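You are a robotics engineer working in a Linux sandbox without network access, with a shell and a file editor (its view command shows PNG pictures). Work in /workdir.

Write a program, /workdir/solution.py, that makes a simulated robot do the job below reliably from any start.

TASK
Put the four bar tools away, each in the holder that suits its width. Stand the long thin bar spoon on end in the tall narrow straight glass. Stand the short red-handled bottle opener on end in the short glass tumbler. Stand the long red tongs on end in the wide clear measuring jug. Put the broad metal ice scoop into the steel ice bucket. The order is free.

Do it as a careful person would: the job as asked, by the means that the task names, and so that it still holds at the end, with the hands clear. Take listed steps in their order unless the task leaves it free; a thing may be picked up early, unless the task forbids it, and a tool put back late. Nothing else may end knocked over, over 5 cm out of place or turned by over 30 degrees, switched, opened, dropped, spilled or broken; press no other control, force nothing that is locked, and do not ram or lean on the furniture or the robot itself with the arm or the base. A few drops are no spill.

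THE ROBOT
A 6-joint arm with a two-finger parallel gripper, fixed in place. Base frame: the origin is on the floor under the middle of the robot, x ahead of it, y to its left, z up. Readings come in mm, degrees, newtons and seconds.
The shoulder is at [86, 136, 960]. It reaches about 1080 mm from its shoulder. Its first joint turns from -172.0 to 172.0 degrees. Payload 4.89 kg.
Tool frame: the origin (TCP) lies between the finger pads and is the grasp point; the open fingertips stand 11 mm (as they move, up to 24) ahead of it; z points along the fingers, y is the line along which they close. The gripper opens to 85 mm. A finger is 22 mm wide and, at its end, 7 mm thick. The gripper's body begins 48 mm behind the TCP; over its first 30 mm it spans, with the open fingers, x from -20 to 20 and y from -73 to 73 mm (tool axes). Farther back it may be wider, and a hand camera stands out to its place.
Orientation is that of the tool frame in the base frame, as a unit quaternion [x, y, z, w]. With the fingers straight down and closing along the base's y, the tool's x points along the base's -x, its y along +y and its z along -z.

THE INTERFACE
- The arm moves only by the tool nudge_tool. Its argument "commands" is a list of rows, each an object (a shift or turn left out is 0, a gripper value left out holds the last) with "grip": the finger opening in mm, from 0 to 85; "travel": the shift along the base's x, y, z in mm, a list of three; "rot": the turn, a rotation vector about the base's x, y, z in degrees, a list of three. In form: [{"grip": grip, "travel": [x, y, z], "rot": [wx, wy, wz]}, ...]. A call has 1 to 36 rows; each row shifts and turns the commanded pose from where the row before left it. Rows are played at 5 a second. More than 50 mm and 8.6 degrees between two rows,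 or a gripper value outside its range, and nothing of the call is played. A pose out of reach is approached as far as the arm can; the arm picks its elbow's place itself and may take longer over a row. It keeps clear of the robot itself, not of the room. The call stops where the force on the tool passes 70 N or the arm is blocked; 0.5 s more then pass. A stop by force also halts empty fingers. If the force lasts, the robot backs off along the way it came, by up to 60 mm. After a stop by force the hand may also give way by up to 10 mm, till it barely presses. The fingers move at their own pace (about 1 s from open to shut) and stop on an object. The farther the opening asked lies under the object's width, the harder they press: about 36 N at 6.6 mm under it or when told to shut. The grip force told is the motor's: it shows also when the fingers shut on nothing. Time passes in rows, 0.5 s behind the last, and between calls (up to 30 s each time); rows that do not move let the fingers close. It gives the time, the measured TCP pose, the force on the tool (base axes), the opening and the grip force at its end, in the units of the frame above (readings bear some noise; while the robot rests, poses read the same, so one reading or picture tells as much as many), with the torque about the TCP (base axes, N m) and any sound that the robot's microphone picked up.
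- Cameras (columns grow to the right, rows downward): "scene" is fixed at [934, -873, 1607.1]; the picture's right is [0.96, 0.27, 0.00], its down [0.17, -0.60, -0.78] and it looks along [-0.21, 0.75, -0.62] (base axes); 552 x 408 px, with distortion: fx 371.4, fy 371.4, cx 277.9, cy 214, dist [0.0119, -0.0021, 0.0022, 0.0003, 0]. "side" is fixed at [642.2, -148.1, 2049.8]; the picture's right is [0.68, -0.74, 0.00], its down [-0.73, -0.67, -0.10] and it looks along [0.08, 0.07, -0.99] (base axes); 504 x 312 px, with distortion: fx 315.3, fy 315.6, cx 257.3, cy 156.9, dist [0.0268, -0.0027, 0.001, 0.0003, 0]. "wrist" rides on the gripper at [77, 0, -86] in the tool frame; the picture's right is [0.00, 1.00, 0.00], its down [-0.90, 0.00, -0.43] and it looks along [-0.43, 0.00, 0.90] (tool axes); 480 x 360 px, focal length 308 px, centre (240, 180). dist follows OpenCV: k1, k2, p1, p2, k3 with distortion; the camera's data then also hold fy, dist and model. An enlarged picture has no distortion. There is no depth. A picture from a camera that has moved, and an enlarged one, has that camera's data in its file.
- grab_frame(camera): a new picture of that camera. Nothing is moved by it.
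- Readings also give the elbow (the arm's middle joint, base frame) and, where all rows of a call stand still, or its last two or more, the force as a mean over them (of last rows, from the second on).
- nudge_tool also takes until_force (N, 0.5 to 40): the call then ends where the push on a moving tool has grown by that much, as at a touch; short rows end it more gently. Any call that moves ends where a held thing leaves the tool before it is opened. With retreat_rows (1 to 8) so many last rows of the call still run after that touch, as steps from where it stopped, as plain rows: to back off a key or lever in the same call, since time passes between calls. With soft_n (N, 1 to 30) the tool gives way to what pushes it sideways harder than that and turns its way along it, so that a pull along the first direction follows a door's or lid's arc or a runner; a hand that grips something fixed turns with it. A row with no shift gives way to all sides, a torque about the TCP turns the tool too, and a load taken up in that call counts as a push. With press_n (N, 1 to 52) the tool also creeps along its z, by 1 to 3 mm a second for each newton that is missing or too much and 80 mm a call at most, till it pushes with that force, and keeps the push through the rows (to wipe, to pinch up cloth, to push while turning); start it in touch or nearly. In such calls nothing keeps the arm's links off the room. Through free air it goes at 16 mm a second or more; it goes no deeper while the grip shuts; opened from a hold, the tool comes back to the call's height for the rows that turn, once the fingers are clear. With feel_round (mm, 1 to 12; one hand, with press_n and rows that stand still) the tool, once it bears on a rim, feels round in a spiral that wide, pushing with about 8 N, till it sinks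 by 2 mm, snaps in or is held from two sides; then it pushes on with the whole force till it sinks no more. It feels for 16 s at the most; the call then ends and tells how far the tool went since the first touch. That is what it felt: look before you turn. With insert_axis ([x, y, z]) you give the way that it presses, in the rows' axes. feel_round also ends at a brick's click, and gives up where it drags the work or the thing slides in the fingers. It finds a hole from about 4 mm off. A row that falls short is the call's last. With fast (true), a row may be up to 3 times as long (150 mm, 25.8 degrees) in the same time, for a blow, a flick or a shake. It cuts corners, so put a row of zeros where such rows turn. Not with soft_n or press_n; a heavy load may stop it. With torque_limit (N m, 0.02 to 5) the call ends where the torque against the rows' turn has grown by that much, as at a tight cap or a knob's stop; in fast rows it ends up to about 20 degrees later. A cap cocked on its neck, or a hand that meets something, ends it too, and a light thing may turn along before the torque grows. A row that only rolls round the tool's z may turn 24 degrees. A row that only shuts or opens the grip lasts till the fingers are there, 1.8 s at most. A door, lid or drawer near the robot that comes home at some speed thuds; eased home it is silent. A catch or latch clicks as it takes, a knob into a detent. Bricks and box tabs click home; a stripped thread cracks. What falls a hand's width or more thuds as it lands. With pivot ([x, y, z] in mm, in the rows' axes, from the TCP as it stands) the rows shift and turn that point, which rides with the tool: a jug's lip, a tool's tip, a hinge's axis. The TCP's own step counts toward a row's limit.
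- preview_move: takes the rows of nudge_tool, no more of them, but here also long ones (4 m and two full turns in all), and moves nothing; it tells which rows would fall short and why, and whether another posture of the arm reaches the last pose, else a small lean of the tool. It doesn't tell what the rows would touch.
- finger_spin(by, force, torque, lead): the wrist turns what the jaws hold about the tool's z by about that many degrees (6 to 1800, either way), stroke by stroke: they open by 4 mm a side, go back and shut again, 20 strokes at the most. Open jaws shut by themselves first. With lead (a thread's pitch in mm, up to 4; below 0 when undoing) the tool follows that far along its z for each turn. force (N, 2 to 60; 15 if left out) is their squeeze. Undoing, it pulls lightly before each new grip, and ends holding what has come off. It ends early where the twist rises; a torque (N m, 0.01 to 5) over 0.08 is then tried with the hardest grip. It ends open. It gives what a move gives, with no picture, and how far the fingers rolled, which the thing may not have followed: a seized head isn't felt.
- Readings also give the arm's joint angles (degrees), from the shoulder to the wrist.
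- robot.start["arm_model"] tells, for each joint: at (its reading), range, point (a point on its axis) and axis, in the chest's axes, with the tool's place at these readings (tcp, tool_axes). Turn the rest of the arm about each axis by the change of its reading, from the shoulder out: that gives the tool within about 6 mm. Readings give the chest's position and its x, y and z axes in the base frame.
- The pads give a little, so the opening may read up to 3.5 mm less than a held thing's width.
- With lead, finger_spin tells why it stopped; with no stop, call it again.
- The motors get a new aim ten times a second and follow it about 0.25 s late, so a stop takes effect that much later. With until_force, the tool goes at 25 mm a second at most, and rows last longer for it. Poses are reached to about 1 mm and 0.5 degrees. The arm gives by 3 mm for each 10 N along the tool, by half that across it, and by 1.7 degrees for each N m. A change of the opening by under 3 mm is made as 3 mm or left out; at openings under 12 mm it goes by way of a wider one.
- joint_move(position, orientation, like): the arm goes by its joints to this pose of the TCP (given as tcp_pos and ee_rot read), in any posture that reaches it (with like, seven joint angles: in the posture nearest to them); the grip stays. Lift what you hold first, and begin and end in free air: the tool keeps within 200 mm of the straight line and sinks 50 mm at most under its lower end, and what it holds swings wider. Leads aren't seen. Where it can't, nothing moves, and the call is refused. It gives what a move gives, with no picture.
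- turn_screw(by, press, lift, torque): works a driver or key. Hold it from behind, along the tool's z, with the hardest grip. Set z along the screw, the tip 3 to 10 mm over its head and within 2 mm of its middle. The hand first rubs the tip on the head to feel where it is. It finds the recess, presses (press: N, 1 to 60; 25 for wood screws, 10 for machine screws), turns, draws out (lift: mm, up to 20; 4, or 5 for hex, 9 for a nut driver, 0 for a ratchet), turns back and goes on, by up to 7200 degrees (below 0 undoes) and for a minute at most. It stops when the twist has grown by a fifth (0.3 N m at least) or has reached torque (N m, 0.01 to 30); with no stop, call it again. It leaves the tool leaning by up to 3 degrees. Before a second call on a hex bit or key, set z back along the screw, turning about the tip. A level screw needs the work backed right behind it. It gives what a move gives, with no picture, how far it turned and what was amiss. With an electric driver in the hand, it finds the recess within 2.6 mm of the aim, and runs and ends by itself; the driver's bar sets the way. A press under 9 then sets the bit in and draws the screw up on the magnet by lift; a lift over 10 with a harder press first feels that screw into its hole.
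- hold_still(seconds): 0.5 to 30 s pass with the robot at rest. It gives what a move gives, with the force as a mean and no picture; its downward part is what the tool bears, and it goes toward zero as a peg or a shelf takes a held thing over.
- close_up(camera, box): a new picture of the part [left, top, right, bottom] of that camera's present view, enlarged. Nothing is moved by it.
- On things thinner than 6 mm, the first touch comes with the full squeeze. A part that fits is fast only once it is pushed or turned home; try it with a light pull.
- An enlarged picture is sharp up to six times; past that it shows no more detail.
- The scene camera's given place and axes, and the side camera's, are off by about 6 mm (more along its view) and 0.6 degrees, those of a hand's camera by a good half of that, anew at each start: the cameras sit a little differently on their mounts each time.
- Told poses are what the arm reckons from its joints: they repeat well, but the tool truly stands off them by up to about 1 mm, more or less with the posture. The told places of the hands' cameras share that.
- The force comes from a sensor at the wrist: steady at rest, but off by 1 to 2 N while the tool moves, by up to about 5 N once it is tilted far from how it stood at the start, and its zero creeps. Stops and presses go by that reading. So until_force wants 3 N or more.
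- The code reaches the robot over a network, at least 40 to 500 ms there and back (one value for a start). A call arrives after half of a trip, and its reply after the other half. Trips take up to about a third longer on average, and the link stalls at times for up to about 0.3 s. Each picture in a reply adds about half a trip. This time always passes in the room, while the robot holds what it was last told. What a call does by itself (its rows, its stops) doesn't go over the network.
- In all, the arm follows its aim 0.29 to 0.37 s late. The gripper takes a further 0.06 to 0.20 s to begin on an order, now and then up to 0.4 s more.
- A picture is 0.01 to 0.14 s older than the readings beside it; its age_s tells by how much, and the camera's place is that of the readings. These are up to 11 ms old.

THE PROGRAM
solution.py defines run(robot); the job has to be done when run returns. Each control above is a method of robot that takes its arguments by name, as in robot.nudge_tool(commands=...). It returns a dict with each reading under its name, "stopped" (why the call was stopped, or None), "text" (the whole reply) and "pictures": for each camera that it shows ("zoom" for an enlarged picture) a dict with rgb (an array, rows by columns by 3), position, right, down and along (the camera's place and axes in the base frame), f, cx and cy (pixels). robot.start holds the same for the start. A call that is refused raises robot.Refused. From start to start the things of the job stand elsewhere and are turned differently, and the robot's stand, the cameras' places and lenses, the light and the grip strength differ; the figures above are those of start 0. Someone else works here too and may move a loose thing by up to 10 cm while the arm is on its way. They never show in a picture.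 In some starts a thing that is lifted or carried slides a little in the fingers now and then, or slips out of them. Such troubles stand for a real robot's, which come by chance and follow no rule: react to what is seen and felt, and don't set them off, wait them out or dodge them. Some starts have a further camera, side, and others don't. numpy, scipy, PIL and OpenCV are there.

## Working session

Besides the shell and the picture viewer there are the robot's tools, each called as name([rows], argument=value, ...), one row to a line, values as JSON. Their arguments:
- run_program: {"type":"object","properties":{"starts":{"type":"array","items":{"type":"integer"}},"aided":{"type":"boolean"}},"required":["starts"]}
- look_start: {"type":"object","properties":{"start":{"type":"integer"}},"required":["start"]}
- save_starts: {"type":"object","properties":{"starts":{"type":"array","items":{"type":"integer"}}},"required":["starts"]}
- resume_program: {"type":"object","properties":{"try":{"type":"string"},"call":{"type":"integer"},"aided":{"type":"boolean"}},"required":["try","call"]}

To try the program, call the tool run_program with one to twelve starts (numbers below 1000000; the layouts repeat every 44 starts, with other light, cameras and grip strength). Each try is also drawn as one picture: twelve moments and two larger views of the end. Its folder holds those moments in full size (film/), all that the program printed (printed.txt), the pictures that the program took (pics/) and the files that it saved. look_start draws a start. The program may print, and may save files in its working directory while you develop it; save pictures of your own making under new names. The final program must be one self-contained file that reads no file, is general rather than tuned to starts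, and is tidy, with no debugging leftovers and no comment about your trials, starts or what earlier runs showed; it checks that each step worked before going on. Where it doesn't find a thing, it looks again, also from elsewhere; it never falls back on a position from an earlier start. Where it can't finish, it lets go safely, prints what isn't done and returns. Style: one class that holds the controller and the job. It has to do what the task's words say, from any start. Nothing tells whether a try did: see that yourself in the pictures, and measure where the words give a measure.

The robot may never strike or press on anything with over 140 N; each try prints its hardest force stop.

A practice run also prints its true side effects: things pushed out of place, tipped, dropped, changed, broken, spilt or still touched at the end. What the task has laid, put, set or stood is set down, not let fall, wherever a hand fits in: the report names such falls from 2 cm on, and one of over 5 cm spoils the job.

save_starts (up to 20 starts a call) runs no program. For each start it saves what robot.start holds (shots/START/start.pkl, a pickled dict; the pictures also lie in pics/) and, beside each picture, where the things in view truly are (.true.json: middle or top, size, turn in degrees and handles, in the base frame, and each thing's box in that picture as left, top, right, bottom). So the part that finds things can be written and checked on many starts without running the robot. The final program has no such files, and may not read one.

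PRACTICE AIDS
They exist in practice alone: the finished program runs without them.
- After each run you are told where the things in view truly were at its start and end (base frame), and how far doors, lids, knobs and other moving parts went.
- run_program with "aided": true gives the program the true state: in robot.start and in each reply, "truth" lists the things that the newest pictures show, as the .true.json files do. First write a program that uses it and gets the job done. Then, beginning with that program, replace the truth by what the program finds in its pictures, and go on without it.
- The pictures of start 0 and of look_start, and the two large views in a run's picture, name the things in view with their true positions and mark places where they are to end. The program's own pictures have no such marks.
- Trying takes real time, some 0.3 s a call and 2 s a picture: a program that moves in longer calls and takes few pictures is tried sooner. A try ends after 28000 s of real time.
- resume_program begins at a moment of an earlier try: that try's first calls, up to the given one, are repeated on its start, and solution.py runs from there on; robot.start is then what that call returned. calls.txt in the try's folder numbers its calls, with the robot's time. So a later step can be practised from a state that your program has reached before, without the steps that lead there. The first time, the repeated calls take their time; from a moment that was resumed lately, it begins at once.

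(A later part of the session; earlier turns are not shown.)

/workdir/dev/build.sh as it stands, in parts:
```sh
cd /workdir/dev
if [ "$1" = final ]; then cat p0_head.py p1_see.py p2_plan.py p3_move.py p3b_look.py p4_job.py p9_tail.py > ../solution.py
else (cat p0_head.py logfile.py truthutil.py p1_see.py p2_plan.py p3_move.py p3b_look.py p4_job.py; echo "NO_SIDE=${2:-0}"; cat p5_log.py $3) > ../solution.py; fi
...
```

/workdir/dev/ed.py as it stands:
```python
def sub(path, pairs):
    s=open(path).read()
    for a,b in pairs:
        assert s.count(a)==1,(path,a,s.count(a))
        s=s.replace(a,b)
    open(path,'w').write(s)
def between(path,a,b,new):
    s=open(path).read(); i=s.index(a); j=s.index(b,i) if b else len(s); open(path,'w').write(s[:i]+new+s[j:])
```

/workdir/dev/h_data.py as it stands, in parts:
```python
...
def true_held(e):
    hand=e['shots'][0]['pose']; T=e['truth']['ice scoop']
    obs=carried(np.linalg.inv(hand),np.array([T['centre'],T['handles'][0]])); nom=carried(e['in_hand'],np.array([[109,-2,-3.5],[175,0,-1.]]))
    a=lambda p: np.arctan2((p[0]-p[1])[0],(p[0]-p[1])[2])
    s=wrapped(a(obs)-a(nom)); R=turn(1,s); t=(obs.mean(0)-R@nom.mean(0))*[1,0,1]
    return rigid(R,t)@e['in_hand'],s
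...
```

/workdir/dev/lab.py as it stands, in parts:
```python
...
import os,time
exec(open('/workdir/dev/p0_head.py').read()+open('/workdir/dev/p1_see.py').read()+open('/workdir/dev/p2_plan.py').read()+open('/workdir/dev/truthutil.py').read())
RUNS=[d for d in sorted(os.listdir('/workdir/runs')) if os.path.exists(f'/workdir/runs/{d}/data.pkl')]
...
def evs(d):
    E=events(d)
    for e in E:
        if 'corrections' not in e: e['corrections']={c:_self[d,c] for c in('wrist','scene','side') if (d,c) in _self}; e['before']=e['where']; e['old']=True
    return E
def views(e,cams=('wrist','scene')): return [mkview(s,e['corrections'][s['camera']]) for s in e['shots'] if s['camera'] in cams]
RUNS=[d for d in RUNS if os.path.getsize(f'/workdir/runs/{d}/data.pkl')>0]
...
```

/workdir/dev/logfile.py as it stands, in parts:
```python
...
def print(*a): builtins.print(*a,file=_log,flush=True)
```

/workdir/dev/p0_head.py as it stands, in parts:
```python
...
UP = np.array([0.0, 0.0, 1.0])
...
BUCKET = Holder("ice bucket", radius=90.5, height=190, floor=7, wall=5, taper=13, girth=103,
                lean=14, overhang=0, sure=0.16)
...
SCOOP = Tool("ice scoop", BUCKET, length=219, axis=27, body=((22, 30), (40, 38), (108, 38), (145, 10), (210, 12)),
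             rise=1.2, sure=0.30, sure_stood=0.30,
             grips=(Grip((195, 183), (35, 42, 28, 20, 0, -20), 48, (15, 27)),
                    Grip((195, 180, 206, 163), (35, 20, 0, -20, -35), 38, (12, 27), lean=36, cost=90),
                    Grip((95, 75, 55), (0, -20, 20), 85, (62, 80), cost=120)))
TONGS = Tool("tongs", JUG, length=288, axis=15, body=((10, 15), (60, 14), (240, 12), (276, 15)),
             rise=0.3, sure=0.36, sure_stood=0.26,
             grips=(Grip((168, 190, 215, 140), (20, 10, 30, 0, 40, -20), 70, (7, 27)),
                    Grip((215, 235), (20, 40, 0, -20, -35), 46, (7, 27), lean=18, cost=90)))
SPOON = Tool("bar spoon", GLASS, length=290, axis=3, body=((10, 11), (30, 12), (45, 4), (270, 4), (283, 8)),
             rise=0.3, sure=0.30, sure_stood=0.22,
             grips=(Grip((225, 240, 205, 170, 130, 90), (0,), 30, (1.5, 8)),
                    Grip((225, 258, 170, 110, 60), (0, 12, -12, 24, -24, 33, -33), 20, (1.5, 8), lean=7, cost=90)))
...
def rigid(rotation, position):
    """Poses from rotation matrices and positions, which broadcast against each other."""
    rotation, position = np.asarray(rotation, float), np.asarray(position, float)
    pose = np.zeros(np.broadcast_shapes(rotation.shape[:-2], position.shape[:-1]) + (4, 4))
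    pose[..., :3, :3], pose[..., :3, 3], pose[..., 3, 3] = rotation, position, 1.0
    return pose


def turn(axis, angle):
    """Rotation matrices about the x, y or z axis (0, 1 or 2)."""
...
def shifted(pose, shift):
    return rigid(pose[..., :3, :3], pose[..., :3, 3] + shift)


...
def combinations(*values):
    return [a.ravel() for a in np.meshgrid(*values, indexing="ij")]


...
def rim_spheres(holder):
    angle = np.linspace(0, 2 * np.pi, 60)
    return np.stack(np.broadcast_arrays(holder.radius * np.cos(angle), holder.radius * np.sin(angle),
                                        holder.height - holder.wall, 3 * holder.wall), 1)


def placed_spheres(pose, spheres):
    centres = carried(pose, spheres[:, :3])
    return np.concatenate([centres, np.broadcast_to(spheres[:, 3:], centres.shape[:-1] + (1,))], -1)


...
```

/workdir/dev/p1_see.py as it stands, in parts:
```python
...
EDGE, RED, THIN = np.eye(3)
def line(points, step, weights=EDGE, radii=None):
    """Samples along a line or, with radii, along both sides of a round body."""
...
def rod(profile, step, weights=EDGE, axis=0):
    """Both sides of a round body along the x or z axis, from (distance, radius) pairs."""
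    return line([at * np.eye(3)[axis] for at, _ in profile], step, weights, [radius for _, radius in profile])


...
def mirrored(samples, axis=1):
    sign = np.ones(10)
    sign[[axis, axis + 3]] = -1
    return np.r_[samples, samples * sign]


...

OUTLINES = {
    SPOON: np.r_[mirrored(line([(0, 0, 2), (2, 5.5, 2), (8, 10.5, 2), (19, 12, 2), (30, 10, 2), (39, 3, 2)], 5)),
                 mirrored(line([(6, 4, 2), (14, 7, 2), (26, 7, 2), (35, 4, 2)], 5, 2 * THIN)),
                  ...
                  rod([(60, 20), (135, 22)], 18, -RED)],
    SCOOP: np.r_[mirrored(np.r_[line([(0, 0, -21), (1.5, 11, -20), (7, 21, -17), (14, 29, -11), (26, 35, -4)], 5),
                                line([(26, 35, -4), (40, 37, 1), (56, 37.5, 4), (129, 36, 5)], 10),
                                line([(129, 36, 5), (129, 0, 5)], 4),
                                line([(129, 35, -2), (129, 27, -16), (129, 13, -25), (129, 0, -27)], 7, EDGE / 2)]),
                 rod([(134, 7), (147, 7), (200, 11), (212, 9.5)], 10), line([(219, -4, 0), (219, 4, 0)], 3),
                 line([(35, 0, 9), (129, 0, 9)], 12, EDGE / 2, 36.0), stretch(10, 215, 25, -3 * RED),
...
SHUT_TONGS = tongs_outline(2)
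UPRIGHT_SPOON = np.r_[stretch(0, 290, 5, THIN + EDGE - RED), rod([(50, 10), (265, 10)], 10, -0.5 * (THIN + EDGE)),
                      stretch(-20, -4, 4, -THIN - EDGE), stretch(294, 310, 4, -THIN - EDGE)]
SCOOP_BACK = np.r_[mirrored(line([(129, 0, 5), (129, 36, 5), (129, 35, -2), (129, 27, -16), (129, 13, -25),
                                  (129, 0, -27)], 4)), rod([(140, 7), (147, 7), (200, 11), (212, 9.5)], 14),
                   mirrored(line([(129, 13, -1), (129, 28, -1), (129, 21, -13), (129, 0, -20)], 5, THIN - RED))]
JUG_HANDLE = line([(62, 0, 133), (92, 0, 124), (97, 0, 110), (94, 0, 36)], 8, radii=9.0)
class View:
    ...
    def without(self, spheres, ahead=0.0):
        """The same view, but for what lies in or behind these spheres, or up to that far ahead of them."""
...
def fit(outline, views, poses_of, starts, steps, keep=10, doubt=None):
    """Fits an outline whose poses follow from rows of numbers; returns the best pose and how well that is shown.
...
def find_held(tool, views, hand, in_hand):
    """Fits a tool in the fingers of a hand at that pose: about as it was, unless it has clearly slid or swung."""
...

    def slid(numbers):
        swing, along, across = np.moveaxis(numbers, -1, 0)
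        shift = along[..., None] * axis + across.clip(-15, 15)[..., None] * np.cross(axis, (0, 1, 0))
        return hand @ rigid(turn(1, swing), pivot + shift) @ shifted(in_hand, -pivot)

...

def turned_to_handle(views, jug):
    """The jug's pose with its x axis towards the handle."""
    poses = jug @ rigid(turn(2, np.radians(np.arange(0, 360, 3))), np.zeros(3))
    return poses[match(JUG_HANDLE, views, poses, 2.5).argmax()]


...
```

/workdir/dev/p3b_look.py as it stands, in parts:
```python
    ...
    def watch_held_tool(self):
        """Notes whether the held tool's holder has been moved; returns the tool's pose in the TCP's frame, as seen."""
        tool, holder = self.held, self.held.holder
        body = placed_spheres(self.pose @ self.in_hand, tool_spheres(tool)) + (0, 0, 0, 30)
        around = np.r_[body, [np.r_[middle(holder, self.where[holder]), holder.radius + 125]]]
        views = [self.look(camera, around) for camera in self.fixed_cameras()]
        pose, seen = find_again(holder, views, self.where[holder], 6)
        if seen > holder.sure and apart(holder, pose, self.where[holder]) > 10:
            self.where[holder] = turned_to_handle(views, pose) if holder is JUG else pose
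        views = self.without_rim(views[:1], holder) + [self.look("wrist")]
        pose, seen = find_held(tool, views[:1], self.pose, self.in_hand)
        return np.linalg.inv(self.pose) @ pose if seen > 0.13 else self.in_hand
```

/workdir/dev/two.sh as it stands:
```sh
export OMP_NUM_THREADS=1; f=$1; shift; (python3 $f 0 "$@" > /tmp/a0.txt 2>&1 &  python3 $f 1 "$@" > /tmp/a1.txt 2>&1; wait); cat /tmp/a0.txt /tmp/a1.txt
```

```bash
cd /workdir/dev; cat > /tmp/e.py <<'EOF'
import sys; sys.path.insert(0,'/workdir/dev')
from ed import sub,between
sub('p1_see.py',[('''    SCOOP: np.r_[mirrored(np.r_[line([(0, 0, -21), (1.5, 11, -20), (7, 21, -17), (14, 29, -11), (26, 35, -4)], 5),
                                line([(26, 35, -4), (40, 37, 1), (56, 37.5, 4), (129, 36, 5)], 10),
                                line([(129, 36, 5), (129, 0, 5)], 4),
                                line([(129, 35, -2), (129, 27, -16), (129, 13, -25), (129, 0, -27)], 7, EDGE / 2)]),
''','''    SCOOP: np.r_[mirrored(np.r_[line(BOWL_LIP[:5], 5), line(BOWL_LIP[4:], 10), line(BOWL_BACK[:2], 4),
                                line(BOWL_BACK[2:], 7, EDGE / 2)]),
'''),
('''OUTLINES = {
''','''BOWL_LIP = ((0, 0, -21), (1.5, 11, -20), (7, 21, -17), (14, 29, -11), (26, 35, -4), (40, 37, 1), (56, 37.5, 4),
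            (129, 36, 5))
BOWL_BACK = (129, 0, 5), (129, 36, 5), (129, 35, -2), (129, 27, -16), (129, 13, -25), (129, 0, -27)
SCOOP_HANDLE = (140, 7), (147, 7), (200, 11), (212, 9.5)
OUTLINES = {
'''),
('''SCOOP_BACK = np.r_[mirrored(line([(129, 0, 5), (129, 36, 5), (129, 35, -2), (129, 27, -16), (129, 13, -25),
                                  (129, 0, -27)], 4)), rod([(140, 7), (147, 7), (200, 11), (212, 9.5)], 14),
''','''HELD_SCOOP = np.r_[mirrored(np.r_[line(BOWL_BACK, 4), line(BOWL_LIP, 8)]), rod(SCOOP_HANDLE, 10),
                   line([(20, 0, 9), (129, 0, 9)], 7, radii=36.0)]
SCOOP_BACK = np.r_[mirrored(line(BOWL_BACK, 4)), rod(SCOOP_HANDLE, 14),
''')])
between('p1_see.py','    def slid(numbers):','def turned_to_handle','''    trust = 0.3 if tool is SCOOP else 1.0

    def slid(numbers):
        swing, along, across, roll = np.moveaxis(numbers, -1, 0)
        shift = along[..., None] * axis + across.clip(-15, 15)[..., None] * np.cross(axis, (0, 1, 0))
        return hand @ rigid(turn(1, swing), pivot + shift) @ shifted(in_hand, -pivot) @ rigid(turn(0, roll), 0 * UP)

    def doubt(numbers):
        return trust * (0.08 * np.tanh(np.abs(numbers) @ (2.0, 0.02, 0.04, 1.0)) + 0.12 * np.abs(numbers[:, 0]))

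    outline = {SPOON: UPRIGHT_SPOON, SCOOP: HELD_SCOOP}.get(tool, OUTLINES[tool])
    if tool is TONGS and abs(in_hand[1, 1]) > 0.7:
        outline = SHUT_TONGS
    starts = np.transpose(combinations(np.radians(np.arange(-75, 76, 1.5)), np.arange(-24, 25, 6), (-5, 0, 5), 0))
    near, far = (fit(outline, views, slid, some, (1 / tool.length, 1, 1, 0.03 * (tool is SCOOP)), doubt=doubt)
                 for some in (np.zeros((1, 4)), starts))
    return far if far[1] > near[1] + 0.01 + 0.03 * trust else near


''')
sub('p3b_look.py',[('find_held(tool, views[:1], self.pose','find_held(tool, views, self.pose')])
EOF
cat ed.py; python3 /tmp/e.py; grep -n -A27 "^def find_held" p1_see.py
cat > h_low.py <<'EOF'
from lab import *
from h_data import true_held
for d in [r for r in RUNS if r[:3]>='011' and r[:3] not in('019','020','021')][int(sys.argv[1])::2]:
    for e in evs(d):
        if e['tag']=='held' and e['tool']=='ice scoop':
            hand=e['shots'][0]['pose']; ih,s=true_held(e)
            if (hand@ih)[2,3]>1030: continue
            B=e['where']['ice bucket']; V=[v.without(placed_spheres(B,rim_spheres(BUCKET)),400) for v in views(e,('scene',))]+views(e,('wrist',))
            P,r=find_held(SCOOP,V,hand,ih)
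            print(f"{len(V)}:{r:.2f}/{np.linalg.norm((P-hand@ih)[:3,3]):.0f}/{np.linalg.norm((P-B)[:2,3]):.0f}",end='  ')
EOF
sh two.sh h_low.py
```

```text
def sub(path, pairs):
    s=open(path).read()
    for a,b in pairs:
        assert s.count(a)==1,(path,a,s.count(a))
        s=s.replace(a,b)
    open(path,'w').write(s)
def between(path,a,b,new):
    s=open(path).read(); i=s.index(a); j=s.index(b,i) if b else len(s); open(path,'w').write(s[:i]+new+s[j:])
331:def find_held(tool, views, hand, in_hand):
332-    """Fits a tool in the fingers of a hand at that pose: about as it was, unless it has clearly slid or swung."""
333-    axis = in_hand[:3, 0]
334-    pivot = in_hand[:3, 3] - axis * (axis @ in_hand[:3, 3])
335-
336-    trust = 0.3 if tool is SCOOP else 1.0
337-
338-    def slid(numbers):
339-        swing, along, across, roll = np.moveaxis(numbers, -1, 0)
340-        shift = along[..., None] * axis + across.clip(-15, 15)[..., None] * np.cross(axis, (0, 1, 0))
341-        return hand @ rigid(turn(1, swing), pivot + shift) @ shifted(in_hand, -pivot) @ rigid(turn(0, roll), 0 * UP)
342-
343-    def doubt(numbers):
344-        return trust * (0.08 * np.tanh(np.abs(numbers) @ (2.0, 0.02, 0.04, 1.0)) + 0.12 * np.abs(numbers[:, 0]))
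345-
346-    outline = {SPOON: UPRIGHT_SPOON, SCOOP: HELD_SCOOP}.get(tool, OUTLINES[tool])
347-    if tool is TONGS and abs(in_hand[1, 1]) > 0.7:
348-        outline = SHUT_TONGS
349-    starts = np.transpose(combinations(np.radians(np.arange(-75, 76, 1.5)), np.arange(-24, 25, 6), (-5, 0, 5), 0))
350-    near, far = (fit(outline, views, slid, some, (1 / tool.length, 1, 1, 0.03 * (tool is SCOOP)), doubt=doubt)
351-                 for some in (np.zeros((1, 4)), starts))
352-    return far if far[1] > near[1] + 0.01 + 0.03 * trust else near
353-
354-
355-def turned_to_handle(views, jug):
356-    """The jug's pose with its x axis towards the handle."""
357-    poses = jug @ rigid(turn(2, np.radians(np.arange(0, 360, 3))), np.zeros(3))
358-    return poses[match(JUG_HANDLE, views, poses, 2.5).argmax()]
1:0.23/5/4  1:0.12/6/4  1:0.17/4/9  1:0.15/51/39  1:0.10/9/0  1:0.19/8/7  1:0.06/2/6  1:0.13/21/19  1:0.14/5/3  1:0.14/52/54  1:0.05/5/3  1:0.12/8/0  2:0.18/39/1  2:0.28/7/6  2:0.14/150/142  2:0.21/56/37  1:0.25/2/5  1:0.10/40/28  1:0.25/8/2  1:0.07/7/5  1:0.11/27/19  1:0.11/11/4  1:0.24/8/51  1:0.10/12/7  1:0.12/6/5  1:0.18/4/8  1:0.25/6/1  1:0.22/4/9  2:0.17/11/8  2:0.13/67/65  2:0.15/7/5  2:0.17/9/8  
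```

```bash
cd /workdir/dev; ls; wc -l p*.py; cat p4_job.py
```

```text
build.sh
build_aided.sh
cal.pkl
calib.py
common.py
ed.py
ev.py
final_v1.py
h_data.py
h_low.py
h_other.py
h_show.py
h_test.py
held.pkl
lab.py
logfile.py
mont.py
p0_head.py
p1_see.py
p2_plan.py
p3_move.py
p3b_look.py
p4_job.py
p5_aided.py
p5_log.py
p9_tail.py
room.pkl
room.py
self0.pkl
self1.pkl
short.sh
sum.sh
t.py
t_ev.py
t_find.py
t_find2.py
t_held.py
t_hold.py
t_lean.py
t_margin.py
t_pics.py
t_plan.py
t_room.py
t_scoop.py
t_survey.py
truthutil.py
two.sh
x_force.py
x_swing.py
  222 p0_head.py
  394 p1_see.py
  354 p2_plan.py
   49 p3_move.py
  131 p3b_look.py
  124 p4_job.py
   79 p5_aided.py
   71 p5_log.py
    4 p9_tail.py
 1428 total

    # ---------------------------------------------------------------- the job

    def land(self, tool, grip, grasp):
        """Lowers the open fingers round a tool until they feel the counter, then gives them room to close."""
        growth = fingertip_depth(grasp, np.mean(grip.held)) - fingertip_depth(grasp, grip.opening)
        touch = shifted(grasp, -growth * UP)
        if not self.slide(self.approach(touch, 10), 5.0, until_force=5.0):
            self.slide(shifted(touch, -8 * UP), 1.0, until_force=4.0)
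        if self.pose[2, 3] - touch[2, 3] > 3:
            raise Setback(f"the fingers met something over the {tool.name}")
        if tool is not SPOON:
            self.slide(shifted(self.pose, (growth + (0 if grip.lean else 3)) * UP))

    def pick(self, tool):
        planned = levelled(tool, self.where[tool])
        grip, grasp, _ = self.plan_grasp(tool, self.where[tool])
        if grasp is None:
            raise Setback(f"there is no room to take the {tool.name}")
        self.set_opening(grip.opening)
        self.travel(self.approach(grasp, APPROACH))
        self.confirm(tool, 10)
        self.land(tool, grip, levelled(tool, self.where[tool]) @ np.linalg.inv(planned) @ grasp)
        self.confirm(tool, 5)
        self.set_opening(0.0)
        self.opening = self.reading["grip_width"]
        if not grip.held[0] <= self.opening <= grip.held[1]:
            self.set_opening(grip.opening)
            raise Setback(f"the fingers missed the {tool.name}")
        self.held, self.grip, self.taken_from, self.taken_at = tool, grip, self.where.pop(tool), self.pose
        self.in_hand = gripped(np.linalg.inv(self.pose) @ self.taken_from)
        self.stood.discard(tool)
        self.slide(shifted(self.pose, LIFT * UP), 10.0)

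    def lay_down(self, hand):
        """Lays the held tool on the counter with the TCP at about this pose."""
        self.travel(shifted(hand, LIFT * UP))
        self.slide(shifted(hand, -15 * UP), 2.0, until_force=3.0)
        spreading = fingertip_depth(hand, self.grip.opening) - fingertip_depth(hand, self.opening)
        self.slide(shifted(self.pose, (max(spreading, 0) + 1) * UP))
        self.where[self.part_with()] = hand @ self.in_hand
        self.set_opening(self.grip.opening)
        self.slide(self.approach(self.pose, APPROACH), 10.0)

    def line_up(self):
        """Brings the held tool's tip over the middle of its holder, by sight; returns the TCP's pose for letting go."""
        hover, final, cost = self.plan_stand(self.held, self.grip, self.in_hand)
        for look, tolerance in enumerate((6, 6, 12, 16, 16)):
            if cost == np.inf:
                break
            self.travel(hover if look else self.plan_halt(hover))
            self.in_hand = self.watch_held_tool()
            hover, final, cost = self.plan_stand(self.held, self.grip, self.in_hand, hover)
            if cost < np.inf and apart(self.held, self.pose @ self.in_hand, hover @ self.in_hand) < tolerance:
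                self.slide(hover, 10.0)
                return final
        raise Setback(f"the {self.held.name} cannot be lined up with the {self.held.holder.name}")

    def lower(self, final):
        """Lowers the held tool until it feels its holder's floor; True if it then is seen to stand inside."""
        stopped = (self.slide(shifted(final, 14 * UP), 5.0, until_force=4.0)
                   or self.slide(shifted(final, -20 * UP), 1.5, until_force=3.0))
        if not stopped or self.pose[2, 3] - final[2, 3] > 20:
            return False
        return self.tip_in_holder(self.held, self.pose @ self.watch_held_tool())

    def stand(self):
        tool = self.held
        for _ in range(3):
            final = self.line_up()
            hover = self.pose
            if self.lower(final):
                self.let_go()
                around = np.r_[middle(tool.holder, self.where[tool.holder]) + 50 * UP, tool.length / 2 + 70][None]
                if not self.is_standing(tool, [self.look("wrist"), self.look("scene", around)]):
                    raise Setback(f"the {tool.name} is not seen in the {tool.holder.name}")
                return
            self.slide(hover, 10.0)
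        raise Setback(f"the {tool.name} does not go into the {tool.holder.name}")

    def let_go(self):
        """Leaves the held tool in its holder."""
        tool = self.part_with()
        self.set_opening(self.grip.opening)
        self.slide(self.withdrawn(self.pose, tool, self.in_hand, RETREAT), 10.0)

    def put_away(self, tool):
        """Takes a tool and stands it; where the grasp at hand does not suit that, the tool is first laid afresh."""
        for regrasps_left in (2, 1, 0):
            self.pick(tool)
            cost = self.plan_stand(tool, self.grip, self.in_hand)[2]
            parking, onward = self.plan_parking() if regrasps_left and cost > 45 else (None, np.inf)
            if parking is None or onward + 10 >= cost:
                return self.stand()
            self.lay_down(parking)

    def get_clear(self):
        """Lays down what is held, and takes the hand up from the counter."""
        if self.held:
            parking, _ = self.plan_parking()
            self.lay_down(self.taken_at if parking is None else parking)
        if self.pose[2, 3] < COUNTER + APPROACH:
            self.slide(self.approach(self.pose, COUNTER + APPROACH - self.pose[2, 3]), 10.0)

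    def run(self):
        done, fruitless = [], 0
        for rounds_left in range(19, -1, -1):
            try:
                self.get_clear()
                done = self.survey()
                ready = [tool for tool in TOOLS if tool in self.where and tool.holder in self.where]
                fruitless += not ready
                if len(done) == len(TOOLS) or fruitless == 3 or not rounds_left:
                    break
                while ready:
                    tool = self.next_tool([tool for tool in ready if self.attempts[tool] < 4] or ready)
                    self.attempts[tool] += 1
                    self.put_away(tool)
                    ready.remove(tool)
            except (Setback, self.robot.Refused) as setback:
                print(f"Setback: {setback}.")
        for tool in TOOLS:
            if tool not in done:
                print(f"Not done: the {tool.name} is not seen in the {tool.holder.name}.")
```

```bash
cd /workdir/dev; cat p3b_look.py; cat p3_move.py
```

```text
    # ---------------------------------------------------------------- looking

    def look(self, camera, around=None):
        """A new view, enlarged to show these spheres if any are given. What the robot itself hides is left out."""
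        correction = self.corrections.get(camera, np.eye(4))
        if around is None:
            picture = self.robot.grab_frame(camera=camera)["pictures"][camera]
        else:
            box = View(self.robot.start["pictures"][camera], correction).box(around)
            picture = self.robot.close_up(camera=camera, box=box)["pictures"]["zoom"]
        hand = placed_spheres(self.pose, hand_spheres(self.reading["grip_width"]))
        own = hand[:10] if camera == "wrist" else np.r_[hand, self.arm_spheres(self.joints(self.pose)[0])]
        return View(picture, correction).without(own)

    def fixed_cameras(self):
        return [camera for camera in ("scene", "side") if camera in self.robot.start["pictures"]]

    def without_tools(self, views, but=None):
        """The views without the tools that are known to lie there."""
        spheres = [placed_spheres(where, tool_spheres(thing, True)) for thing, where in self.where.items()
                   if thing in TOOLS and thing is not but]
        return [view.without(np.concatenate(spheres)) for view in views] if spheres else views

    def without_rim(self, views, holder):
        return [view.without(placed_spheres(self.where[holder], rim_spheres(holder)), 400) for view in views]

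    def sweep(self):
        """Views of the whole counter by camera; the hand camera's are from somewhat other places each time."""
        self.set_opening(85.0)
        views = {"wrist": []}
        stray = self.random.uniform(-6, 6)
        x, y = combinations((350, 1080), (-750, 520))
        for reach, height, tilt, bearings in SURVEY:
            for bearing in np.radians(np.add(bearings, stray)):
                self.travel(rigid(turn(2, bearing) @ turn(1, -np.radians(tilt)) @ FINGERS_DOWN,
                                  np.r_[self.base[:2], height] + turn(2, bearing) @ (reach, 0, 0)))
                views["wrist"].append(self.look("wrist"))
                for camera in self.fixed_cameras():
                    if camera not in views:
                        views[camera] = [self.look(camera, np.c_[x, y, 0 * x + COUNTER + 50, 0 * x + 50])]
        return views

    def calibrate(self, views):
        """Finds how each camera truly sits, from the things on the counter."""
        hand_views = views["wrist"]
        found = {thing: find(thing, hand_views, *AREA) for thing in HOLDERS + TOOLS}
        where = {thing: pose for thing, (pose, seen) in found.items() if seen > thing.sure}
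        if len(where) < 4:
            raise Setback("too few things are seen on the counter")
        for _ in range(2):
            self.corrections["wrist"] = fit_camera(hand_views, where, 3.0, True)
            where = {thing: settle(thing, hand_views, place_of(thing, pose))[0] for thing, pose in where.items()}
        for camera in self.fixed_cameras():
            self.corrections[camera] = fit_camera(views[camera], where, 6.0, False)

    def find_holder(self, holder, views):
        pose, seen = find_again(holder, views, self.where[holder], 6) if holder in self.where else (None, 0)
        if seen < holder.sure:
            pose, seen = find(holder, views, *AREA)
        if seen > holder.sure:
            self.where[holder] = turned_to_handle(views, pose) if holder is JUG else pose

    def is_standing(self, tool, views):
        """Whether the tool is seen in its holder: in these views if the holder is clear, or else in a closer look."""
        def seen_in(some):
            foot = self.where[tool.holder][:3, 3]
            return find_leaning(tool, self.without_rim(some, tool.holder), foot)[1] > tool.sure_stood

        if tool.holder not in self.where:
            return False
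        if tool.holder is not BUCKET and seen_in(views):
            return True
        self.travel(self.plan_look(tool.holder))
        return seen_in([self.look("wrist")])

    def find_lying(self, tool, views):
        """A tool's pose on the counter and its match. Near where it left the fingers, it may have tumbled."""
        views = self.without_tools(views)
        low, high = AREA[0], (self.back_line() + 20, AREA[1][1])
        flat = find(tool, views, low, high)
        if tool in self.left_at:
            low, high = self.left_at[tool] - 280, np.minimum(self.left_at[tool] + 280, high)
        elif flat[1] > tool.sure:
            return flat
        pose, seen = find_tumbled(tool, views, low, high)
        return (pose, seen - 0.03) if seen > flat[1] + 0.06 else flat

    def find_tool(self, tool, views):
        """Notes where a tool lies, if it does; True if it is seen in its holder instead."""
        expected = tool in self.stood
        if expected and self.is_standing(tool, views):
            return True
        pose, seen = self.find_lying(tool, views)
        if seen < tool.sure + 0.08 * expected:
            return not expected and self.is_standing(tool, views)
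        if tool.holder in self.where and self.tip_in_holder(tool, pose):
            return True
        self.where[tool] = pose
        return False

    def survey(self):
        """Looks over the whole counter and notes where things are; returns the tools that stand in their holders."""
        views = self.sweep()
        if not self.corrections:
            self.calibrate(views)
        for holder in HOLDERS:
            self.find_holder(holder, views["wrist"])
        self.where = {holder: self.where[holder] for holder in HOLDERS if holder in self.where}
        return [tool for tool in (TONGS, SCOOP, OPENER, SPOON) if self.find_tool(tool, views["wrist"])]

    def confirm(self, tool, error):
        """Looks from close by at a tool that is known to about that many mm; it is a setback if it is not there."""
        was = self.where[tool]
        views = [self.look("wrist"), self.look("scene", np.r_[middle(tool, was), tool.length / 2 + 110][None])]
        self.where[tool], seen = find_again(tool, self.without_tools(views, tool), was, error)
        if seen < 0.08 or apart(tool, was, self.where[tool]) > error + 10:
            raise Setback(f"the {tool.name} is not where it was seen")

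    def watch_held_tool(self):
        """Notes whether the held tool's holder has been moved; returns the tool's pose in the TCP's frame, as seen."""
        tool, holder = self.held, self.held.holder
        body = placed_spheres(self.pose @ self.in_hand, tool_spheres(tool)) + (0, 0, 0, 30)
        around = np.r_[body, [np.r_[middle(holder, self.where[holder]), holder.radius + 125]]]
        views = [self.look(camera, around) for camera in self.fixed_cameras()]
        pose, seen = find_again(holder, views, self.where[holder], 6)
        if seen > holder.sure and apart(holder, pose, self.where[holder]) > 10:
            self.where[holder] = turned_to_handle(views, pose) if holder is JUG else pose
        views = self.without_rim(views[:1], holder) + [self.look("wrist")]
        pose, seen = find_held(tool, views, self.pose, self.in_hand)
        return np.linalg.inv(self.pose) @ pose if seen > 0.13 else self.in_hand

    # ---------------------------------------------------------------- moving

    def nudge(self, rows, **options):
        """Plays rows; returns why they stopped early, or None. A tool that leaves the fingers is a setback."""
        self.reading = self.robot.nudge_tool(commands=rows, **options)
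        if self.held and self.reading["grip_width"] < self.grip.held[0]:
            raise Setback(f"the {self.part_with().name} slipped out of the fingers")
        return self.reading["stopped"]

    def part_with(self):
        """Notes that the held tool leaves the fingers here, and returns it."""
        tool, self.held = self.held, None
        pose = self.pose @ self.in_hand
        self.left_at[tool] = middle(tool, pose)[:2]
        if self.tip_in_holder(tool, pose):
            self.stood.add(tool)
        return tool

    def tip_in_holder(self, tool, pose):
        """Whether a tool at that pose has its tip in or over its holder."""
        return np.linalg.norm(pose[:2, 3] - self.where[tool.holder][:2, 3]) < tool.holder.radius

    def follow(self, poses, **options):
        """Goes through poses that lie a row apart; returns why the arm stopped early, or None."""
        for first in range(0, len(poses), 36):
            way = np.concatenate([[self.pose], poses[first:first + 36]])
            turns = Rotation.from_matrix(way[1:, :3, :3] @ np.swapaxes(way[:-1, :3, :3], 1, 2))
            rows = [{"travel": shift.tolist(), "rot": rot.tolist()}
                    for shift, rot in zip(np.diff(way[:, :3, 3], axis=0), turns.as_rotvec(degrees=True))]
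            stopped = self.nudge(rows, **options)
            if stopped:
                return stopped
        return None

    def slide(self, goal, step=25.0, **options):
        """Goes straight to a nearby pose."""
        start, end = self.coordinates(self.pose), self.coordinates(goal)
        count = int(max(np.linalg.norm((end - start)[:3]) / step, np.linalg.norm((end - start)[3:]) / 0.1)) + 1
        return self.follow(self.poses_at(np.linspace(start, end, count + 1)[1:]), **options)

    def travel(self, goal):
        stopped = self.follow(self.route(goal))
        if stopped or np.linalg.norm(self.pose[:3, 3] - goal[:3, 3]) > 6:
            raise Setback(f"the arm did not arrive ({stopped})")

    def set_opening(self, opening):
        self.nudge([{"grip": float(opening)}, {}, {}])
        self.opening = opening
```

```bash
cd /workdir/dev; cat p0_head.py; cat p9_tail.py
```

```text
"""Puts four bar tools away, each on end in its own holder.

Lengths are in mm and angles in radians unless a name says otherwise. Poses are 4 x 4 matrices in the base frame.
A tool's own frame has its origin at the tip that goes down, x along the tool and z up as it lies.
"""
import copy
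from dataclasses import dataclass

import cv2
import numpy as np
from scipy.spatial.transform import Rotation

COUNTER = 850.0     # height of the counter's top
APPROACH = 100.0    # how far from a grasp the hand stops for a look
LIFT = 45.0         # how far a tool is lifted before it is carried
HOVER = 30.0        # how far over the rim a tool's tip stops for a look
RETREAT = 105.0     # how far the hand draws back from a tool that it has stood
SAG = 0.17          # the slope by which a carried tool may come to hang down between the fingers
AREA = (290.0, -900.0), (1130.0, 580.0)     # corners of the part of the counter that is searched
UP = np.array([0.0, 0.0, 1.0])
FINGERS_DOWN = np.diag([-1.0, 1.0, -1.0])
# Rows of places from which the hand camera surveys the counter: reach, height, outward tilt and bearings in degrees.
SURVEY = ((470, 1340, -14, (35, 5, -25, -55)), (560, 1350, 6, (-60, -36, -12, 12, 36)),
          (700, 1350, 26, (26, 8, -10, -28, -46, -62)))


@dataclass(frozen=True)
class Holder:
    name: str
    radius: float       # of the rim's middle
    height: float
    floor: float        # height of the inner floor
    wall: float         # half the thickness of the rim
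    taper: float        # by how much the foot is narrower than the rim
    girth: float        # outer radius just under the rim
    lean: float         # degrees from upright at which its tool is let go
    overhang: float     # how far that tool may come to lean out over the rim
    sure: float         # the match from which it counts as seen


@dataclass(frozen=True)
class Grip:
    """A family of ways to take a tool."""
    places: tuple       # distances from the tip, the best first
    slants: tuple       # slants of the hand towards the tip in degrees, the best first
    opening: float      # finger opening that passes the tool there
    held: tuple         # least and greatest finger opening while it is held there
    lean: float = 0     # how many degrees the hand may lean to either side
    cost: float = 0     # above zero for grips that are meant for cramped places only


@dataclass(frozen=True)
class Tool:
    name: str
    holder: Holder
    length: float
    axis: float         # height of its axis as it lies
    body: tuple         # (distance from the tip, radius) pairs that enclose it
    rise: float         # slope at which the hand draws back from it
    sure: float         # the match from which it counts as seen lying
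    sure_stood: float   # the match from which it counts as seen in its holder
    grips: tuple


GLASS = Holder("tall glass", radius=31, height=150, floor=12, wall=2, taper=1, girth=32,
               lean=6, overhang=55, sure=0.22)
TUMBLER = Holder("tumbler", radius=39, height=92, floor=12, wall=2, taper=3, girth=40,
                 lean=11, overhang=15, sure=0.22)
JUG = Holder("measuring jug", radius=59.5, height=145, floor=7, wall=2, taper=8, girth=60,
             lean=12, overhang=15, sure=0.22)
BUCKET = Holder("ice bucket", radius=90.5, height=190, floor=7, wall=5, taper=13, girth=103,
                lean=14, overhang=0, sure=0.16)
HOLDERS = (GLASS, TUMBLER, JUG, BUCKET)
JUG_HANDLE_AND_SPOUT = np.array([(72, 0, 129, 13), (92, 0, 120, 14), (96, 0, 95, 13), (95, 0, 70, 13),
                                 (94, 0, 45, 13), (-60, 0, 136, 14)], float)

OPENER = Tool("bottle opener", TUMBLER, length=140, axis=11, body=((14, 19), (30, 19), (50, 9), (110, 12), (132, 10)),
              rise=0.9, sure=0.40, sure_stood=0.33,
              grips=(Grip((114, 90), (30, 20, 40, 10, 0, -20), 44, (15, 27)),
                     Grip((114, 90, 126, 68), (20, 40, 0, -20, -35), 36, (13, 27), lean=21, cost=90),
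                     Grip((20,), (0, -20, 20), 56, (30, 46), cost=120)))
SCOOP = Tool("ice scoop", BUCKET, length=219, axis=27, body=((22, 30), (40, 38), (108, 38), (145, 10), (210, 12)),
             rise=1.2, sure=0.30, sure_stood=0.30,
             grips=(Grip((195, 183), (35, 42, 28, 20, 0, -20), 48, (15, 27)),
                    Grip((195, 180, 206, 163), (35, 20, 0, -20, -35), 38, (12, 27), lean=36, cost=90),
                    Grip((95, 75, 55), (0, -20, 20), 85, (62, 80), cost=120)))
TONGS = Tool("tongs", JUG, length=288, axis=15, body=((10, 15), (60, 14), (240, 12), (276, 15)),
             rise=0.3, sure=0.36, sure_stood=0.26,
             grips=(Grip((168, 190, 215, 140), (20, 10, 30, 0, 40, -20), 70, (7, 27)),
                    Grip((215, 235), (20, 40, 0, -20, -35), 46, (7, 27), lean=18, cost=90)))
SPOON = Tool("bar spoon", GLASS, length=290, axis=3, body=((10, 11), (30, 12), (45, 4), (270, 4), (283, 8)),
             rise=0.3, sure=0.30, sure_stood=0.22,
             grips=(Grip((225, 240, 205, 170, 130, 90), (0,), 30, (1.5, 8)),
                    Grip((225, 258, 170, 110, 60), (0, 12, -12, 24, -24, 33, -33), 20, (1.5, 8), lean=7, cost=90)))
TOOLS = (OPENER, SCOOP, TONGS, SPOON)


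def rigid(rotation, position):
    """Poses from rotation matrices and positions, which broadcast against each other."""
    rotation, position = np.asarray(rotation, float), np.asarray(position, float)
    pose = np.zeros(np.broadcast_shapes(rotation.shape[:-2], position.shape[:-1]) + (4, 4))
    pose[..., :3, :3], pose[..., :3, 3], pose[..., 3, 3] = rotation, position, 1.0
    return pose


def turn(axis, angle):
    """Rotation matrices about the x, y or z axis (0, 1 or 2)."""
    angle = np.asarray(angle, float)
    i, j = (axis + 1) % 3, (axis + 2) % 3
    matrix = np.zeros(angle.shape + (3, 3))
    matrix[..., axis, axis] = 1.0
    matrix[..., i, i] = matrix[..., j, j] = np.cos(angle)
    matrix[..., j, i], matrix[..., i, j] = np.sin(angle), -np.sin(angle)
    return matrix


def shifted(pose, shift):
    return rigid(pose[..., :3, :3], pose[..., :3, 3] + shift)


def carried(pose, points):
    """Points given in the frames of the poses, in the base frame: (..., points, 3)."""
    return points @ np.swapaxes(pose[..., :3, :3], -1, -2) + pose[..., None, :3, 3]


def combinations(*values):
    return [a.ravel() for a in np.meshgrid(*values, indexing="ij")]


def wrapped(angle):
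    return (angle + np.pi) % (2 * np.pi) - np.pi


def fingertip_reach(opening):
    """How far the fingertips stand ahead of the TCP."""
    return np.sqrt(57.0 ** 2 - (opening / 2 - 6.5) ** 2) - 33.3


def fingertip_depth(rotation, opening):
    """How far the lowest corner of the fingertips lies under the TCP."""
    x, y, z = np.moveaxis(rotation[..., 2, :3], -1, 0)
    return 11 * np.abs(x) + (opening / 2 + 7) * np.abs(y) - fingertip_reach(opening) * z


def hand_spheres(opening):
    """Spheres (x, y, z, radius) in the TCP's frame that enclose the hand; the first four are the fingers."""
    half, tip = opening / 2, fingertip_reach(opening)
    pairs = [(0, half + 4, tip - 9, 12), (0, half + 7, tip - 30, 14), (0, half * 0.7 + 24, tip - 52, 18),
             (0, 54, -74, 19), (0, 18, -70, 26)]
    singles = [(0, 0, -122, 42), (0, 0, -160, 42), (0, 0, -200, 44), (0, 0, -255, 52),
               (81, 0, -101, 21), (54, 0, -114, 13), (-41, 0, -103, 24)]
    return np.array([(x, side * y, z, r) for x, y, z, r in pairs for side in (1, -1)] + singles, float)


def tool_spheres(tool, spread=False):
    """Spheres along a tool, in its own frame; spread is for tongs that have sprung open."""
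    along, radius = np.array(tool.body, float).T
    u = np.linspace(along[0], along[-1], int(tool.length / 20))
    r = np.interp(u, along, radius)
    if spread and tool is TONGS:
        y = np.interp(u, (0, 264), (34, 4))
        return np.r_[np.c_[u, y, 0 * u, r], np.c_[u, -y, 0 * u, r]]
    return np.c_[u, 0 * u, 0 * u, r]


def rim_spheres(holder):
    angle = np.linspace(0, 2 * np.pi, 60)
    return np.stack(np.broadcast_arrays(holder.radius * np.cos(angle), holder.radius * np.sin(angle),
                                        holder.height - holder.wall, 3 * holder.wall), 1)


def placed_spheres(pose, spheres):
    centres = carried(pose, spheres[:, :3])
    return np.concatenate([centres, np.broadcast_to(spheres[:, 3:], centres.shape[:-1] + (1,))], -1)


def own_middle(thing):
    return np.array([thing.length / 2, 0, 0] if thing in TOOLS else [0, 0, thing.height / 2])


def posed(thing, place):
    """Poses from places; a place is the x, y and z of a thing's middle, its heading, its pitch and its roll."""
    rotation = turn(2, place[..., 3]) @ turn(1, place[..., 4]) @ turn(0, place[..., 5])
    return rigid(rotation, place[..., :3] - rotation @ own_middle(thing))


def place_of(thing, pose):
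    return np.r_[middle(thing, pose), Rotation.from_matrix(pose[:3, :3]).as_euler("ZYX")]


def resting(thing, x, y, heading):
    """Places of a tool that lies, or a holder that stands, on the counter."""
    height = COUNTER + (thing.axis if thing in TOOLS else thing.height / 2)
    return np.stack(np.broadcast_arrays(x, y, height, heading, 0.0, 0.0), -1)


def levelled(tool, pose):
    """A lying tool's pose without its roll."""
    return posed(tool, place_of(tool, pose) * (1, 1, 1, 1, 1, 0))


def middle(thing, pose):
    return pose[..., :3, :3] @ own_middle(thing) + pose[..., :3, 3]


def apart(thing, pose, other):
    """How far the ends of a tool, or the axis of a holder, lie apart in two poses."""
    ends = np.array([[0.0, 0, 0], [thing.length if thing in TOOLS else 0, 0, 0]])
    return np.linalg.norm(carried(pose, ends) - carried(other, ends), axis=-1).max(-1)


def gripped(in_hand):
    """A tool's pose in the TCP's frame once the closing fingers have centred it."""
    swing, _, roll = Rotation.from_matrix(in_hand[:3, :3]).as_euler("YZX")
    return rigid(turn(1, swing) @ turn(0, roll), in_hand[:3, 3] * (1, 0, 1))


def sphere_gap(some, others):
    """Least distance between two sets of spheres."""
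    a, b = some[..., :3], others[..., :3]
    square = (a * a).sum(-1)[..., None] + (b * b).sum(-1)[..., None, :] - 2 * a @ np.swapaxes(b, -1, -2)
    return (np.sqrt(np.maximum(square, 0)) - some[..., 3:] - others[..., None, :, 3]).min((-1, -2))


def run(robot):
    BarTidier(robot).run()
```

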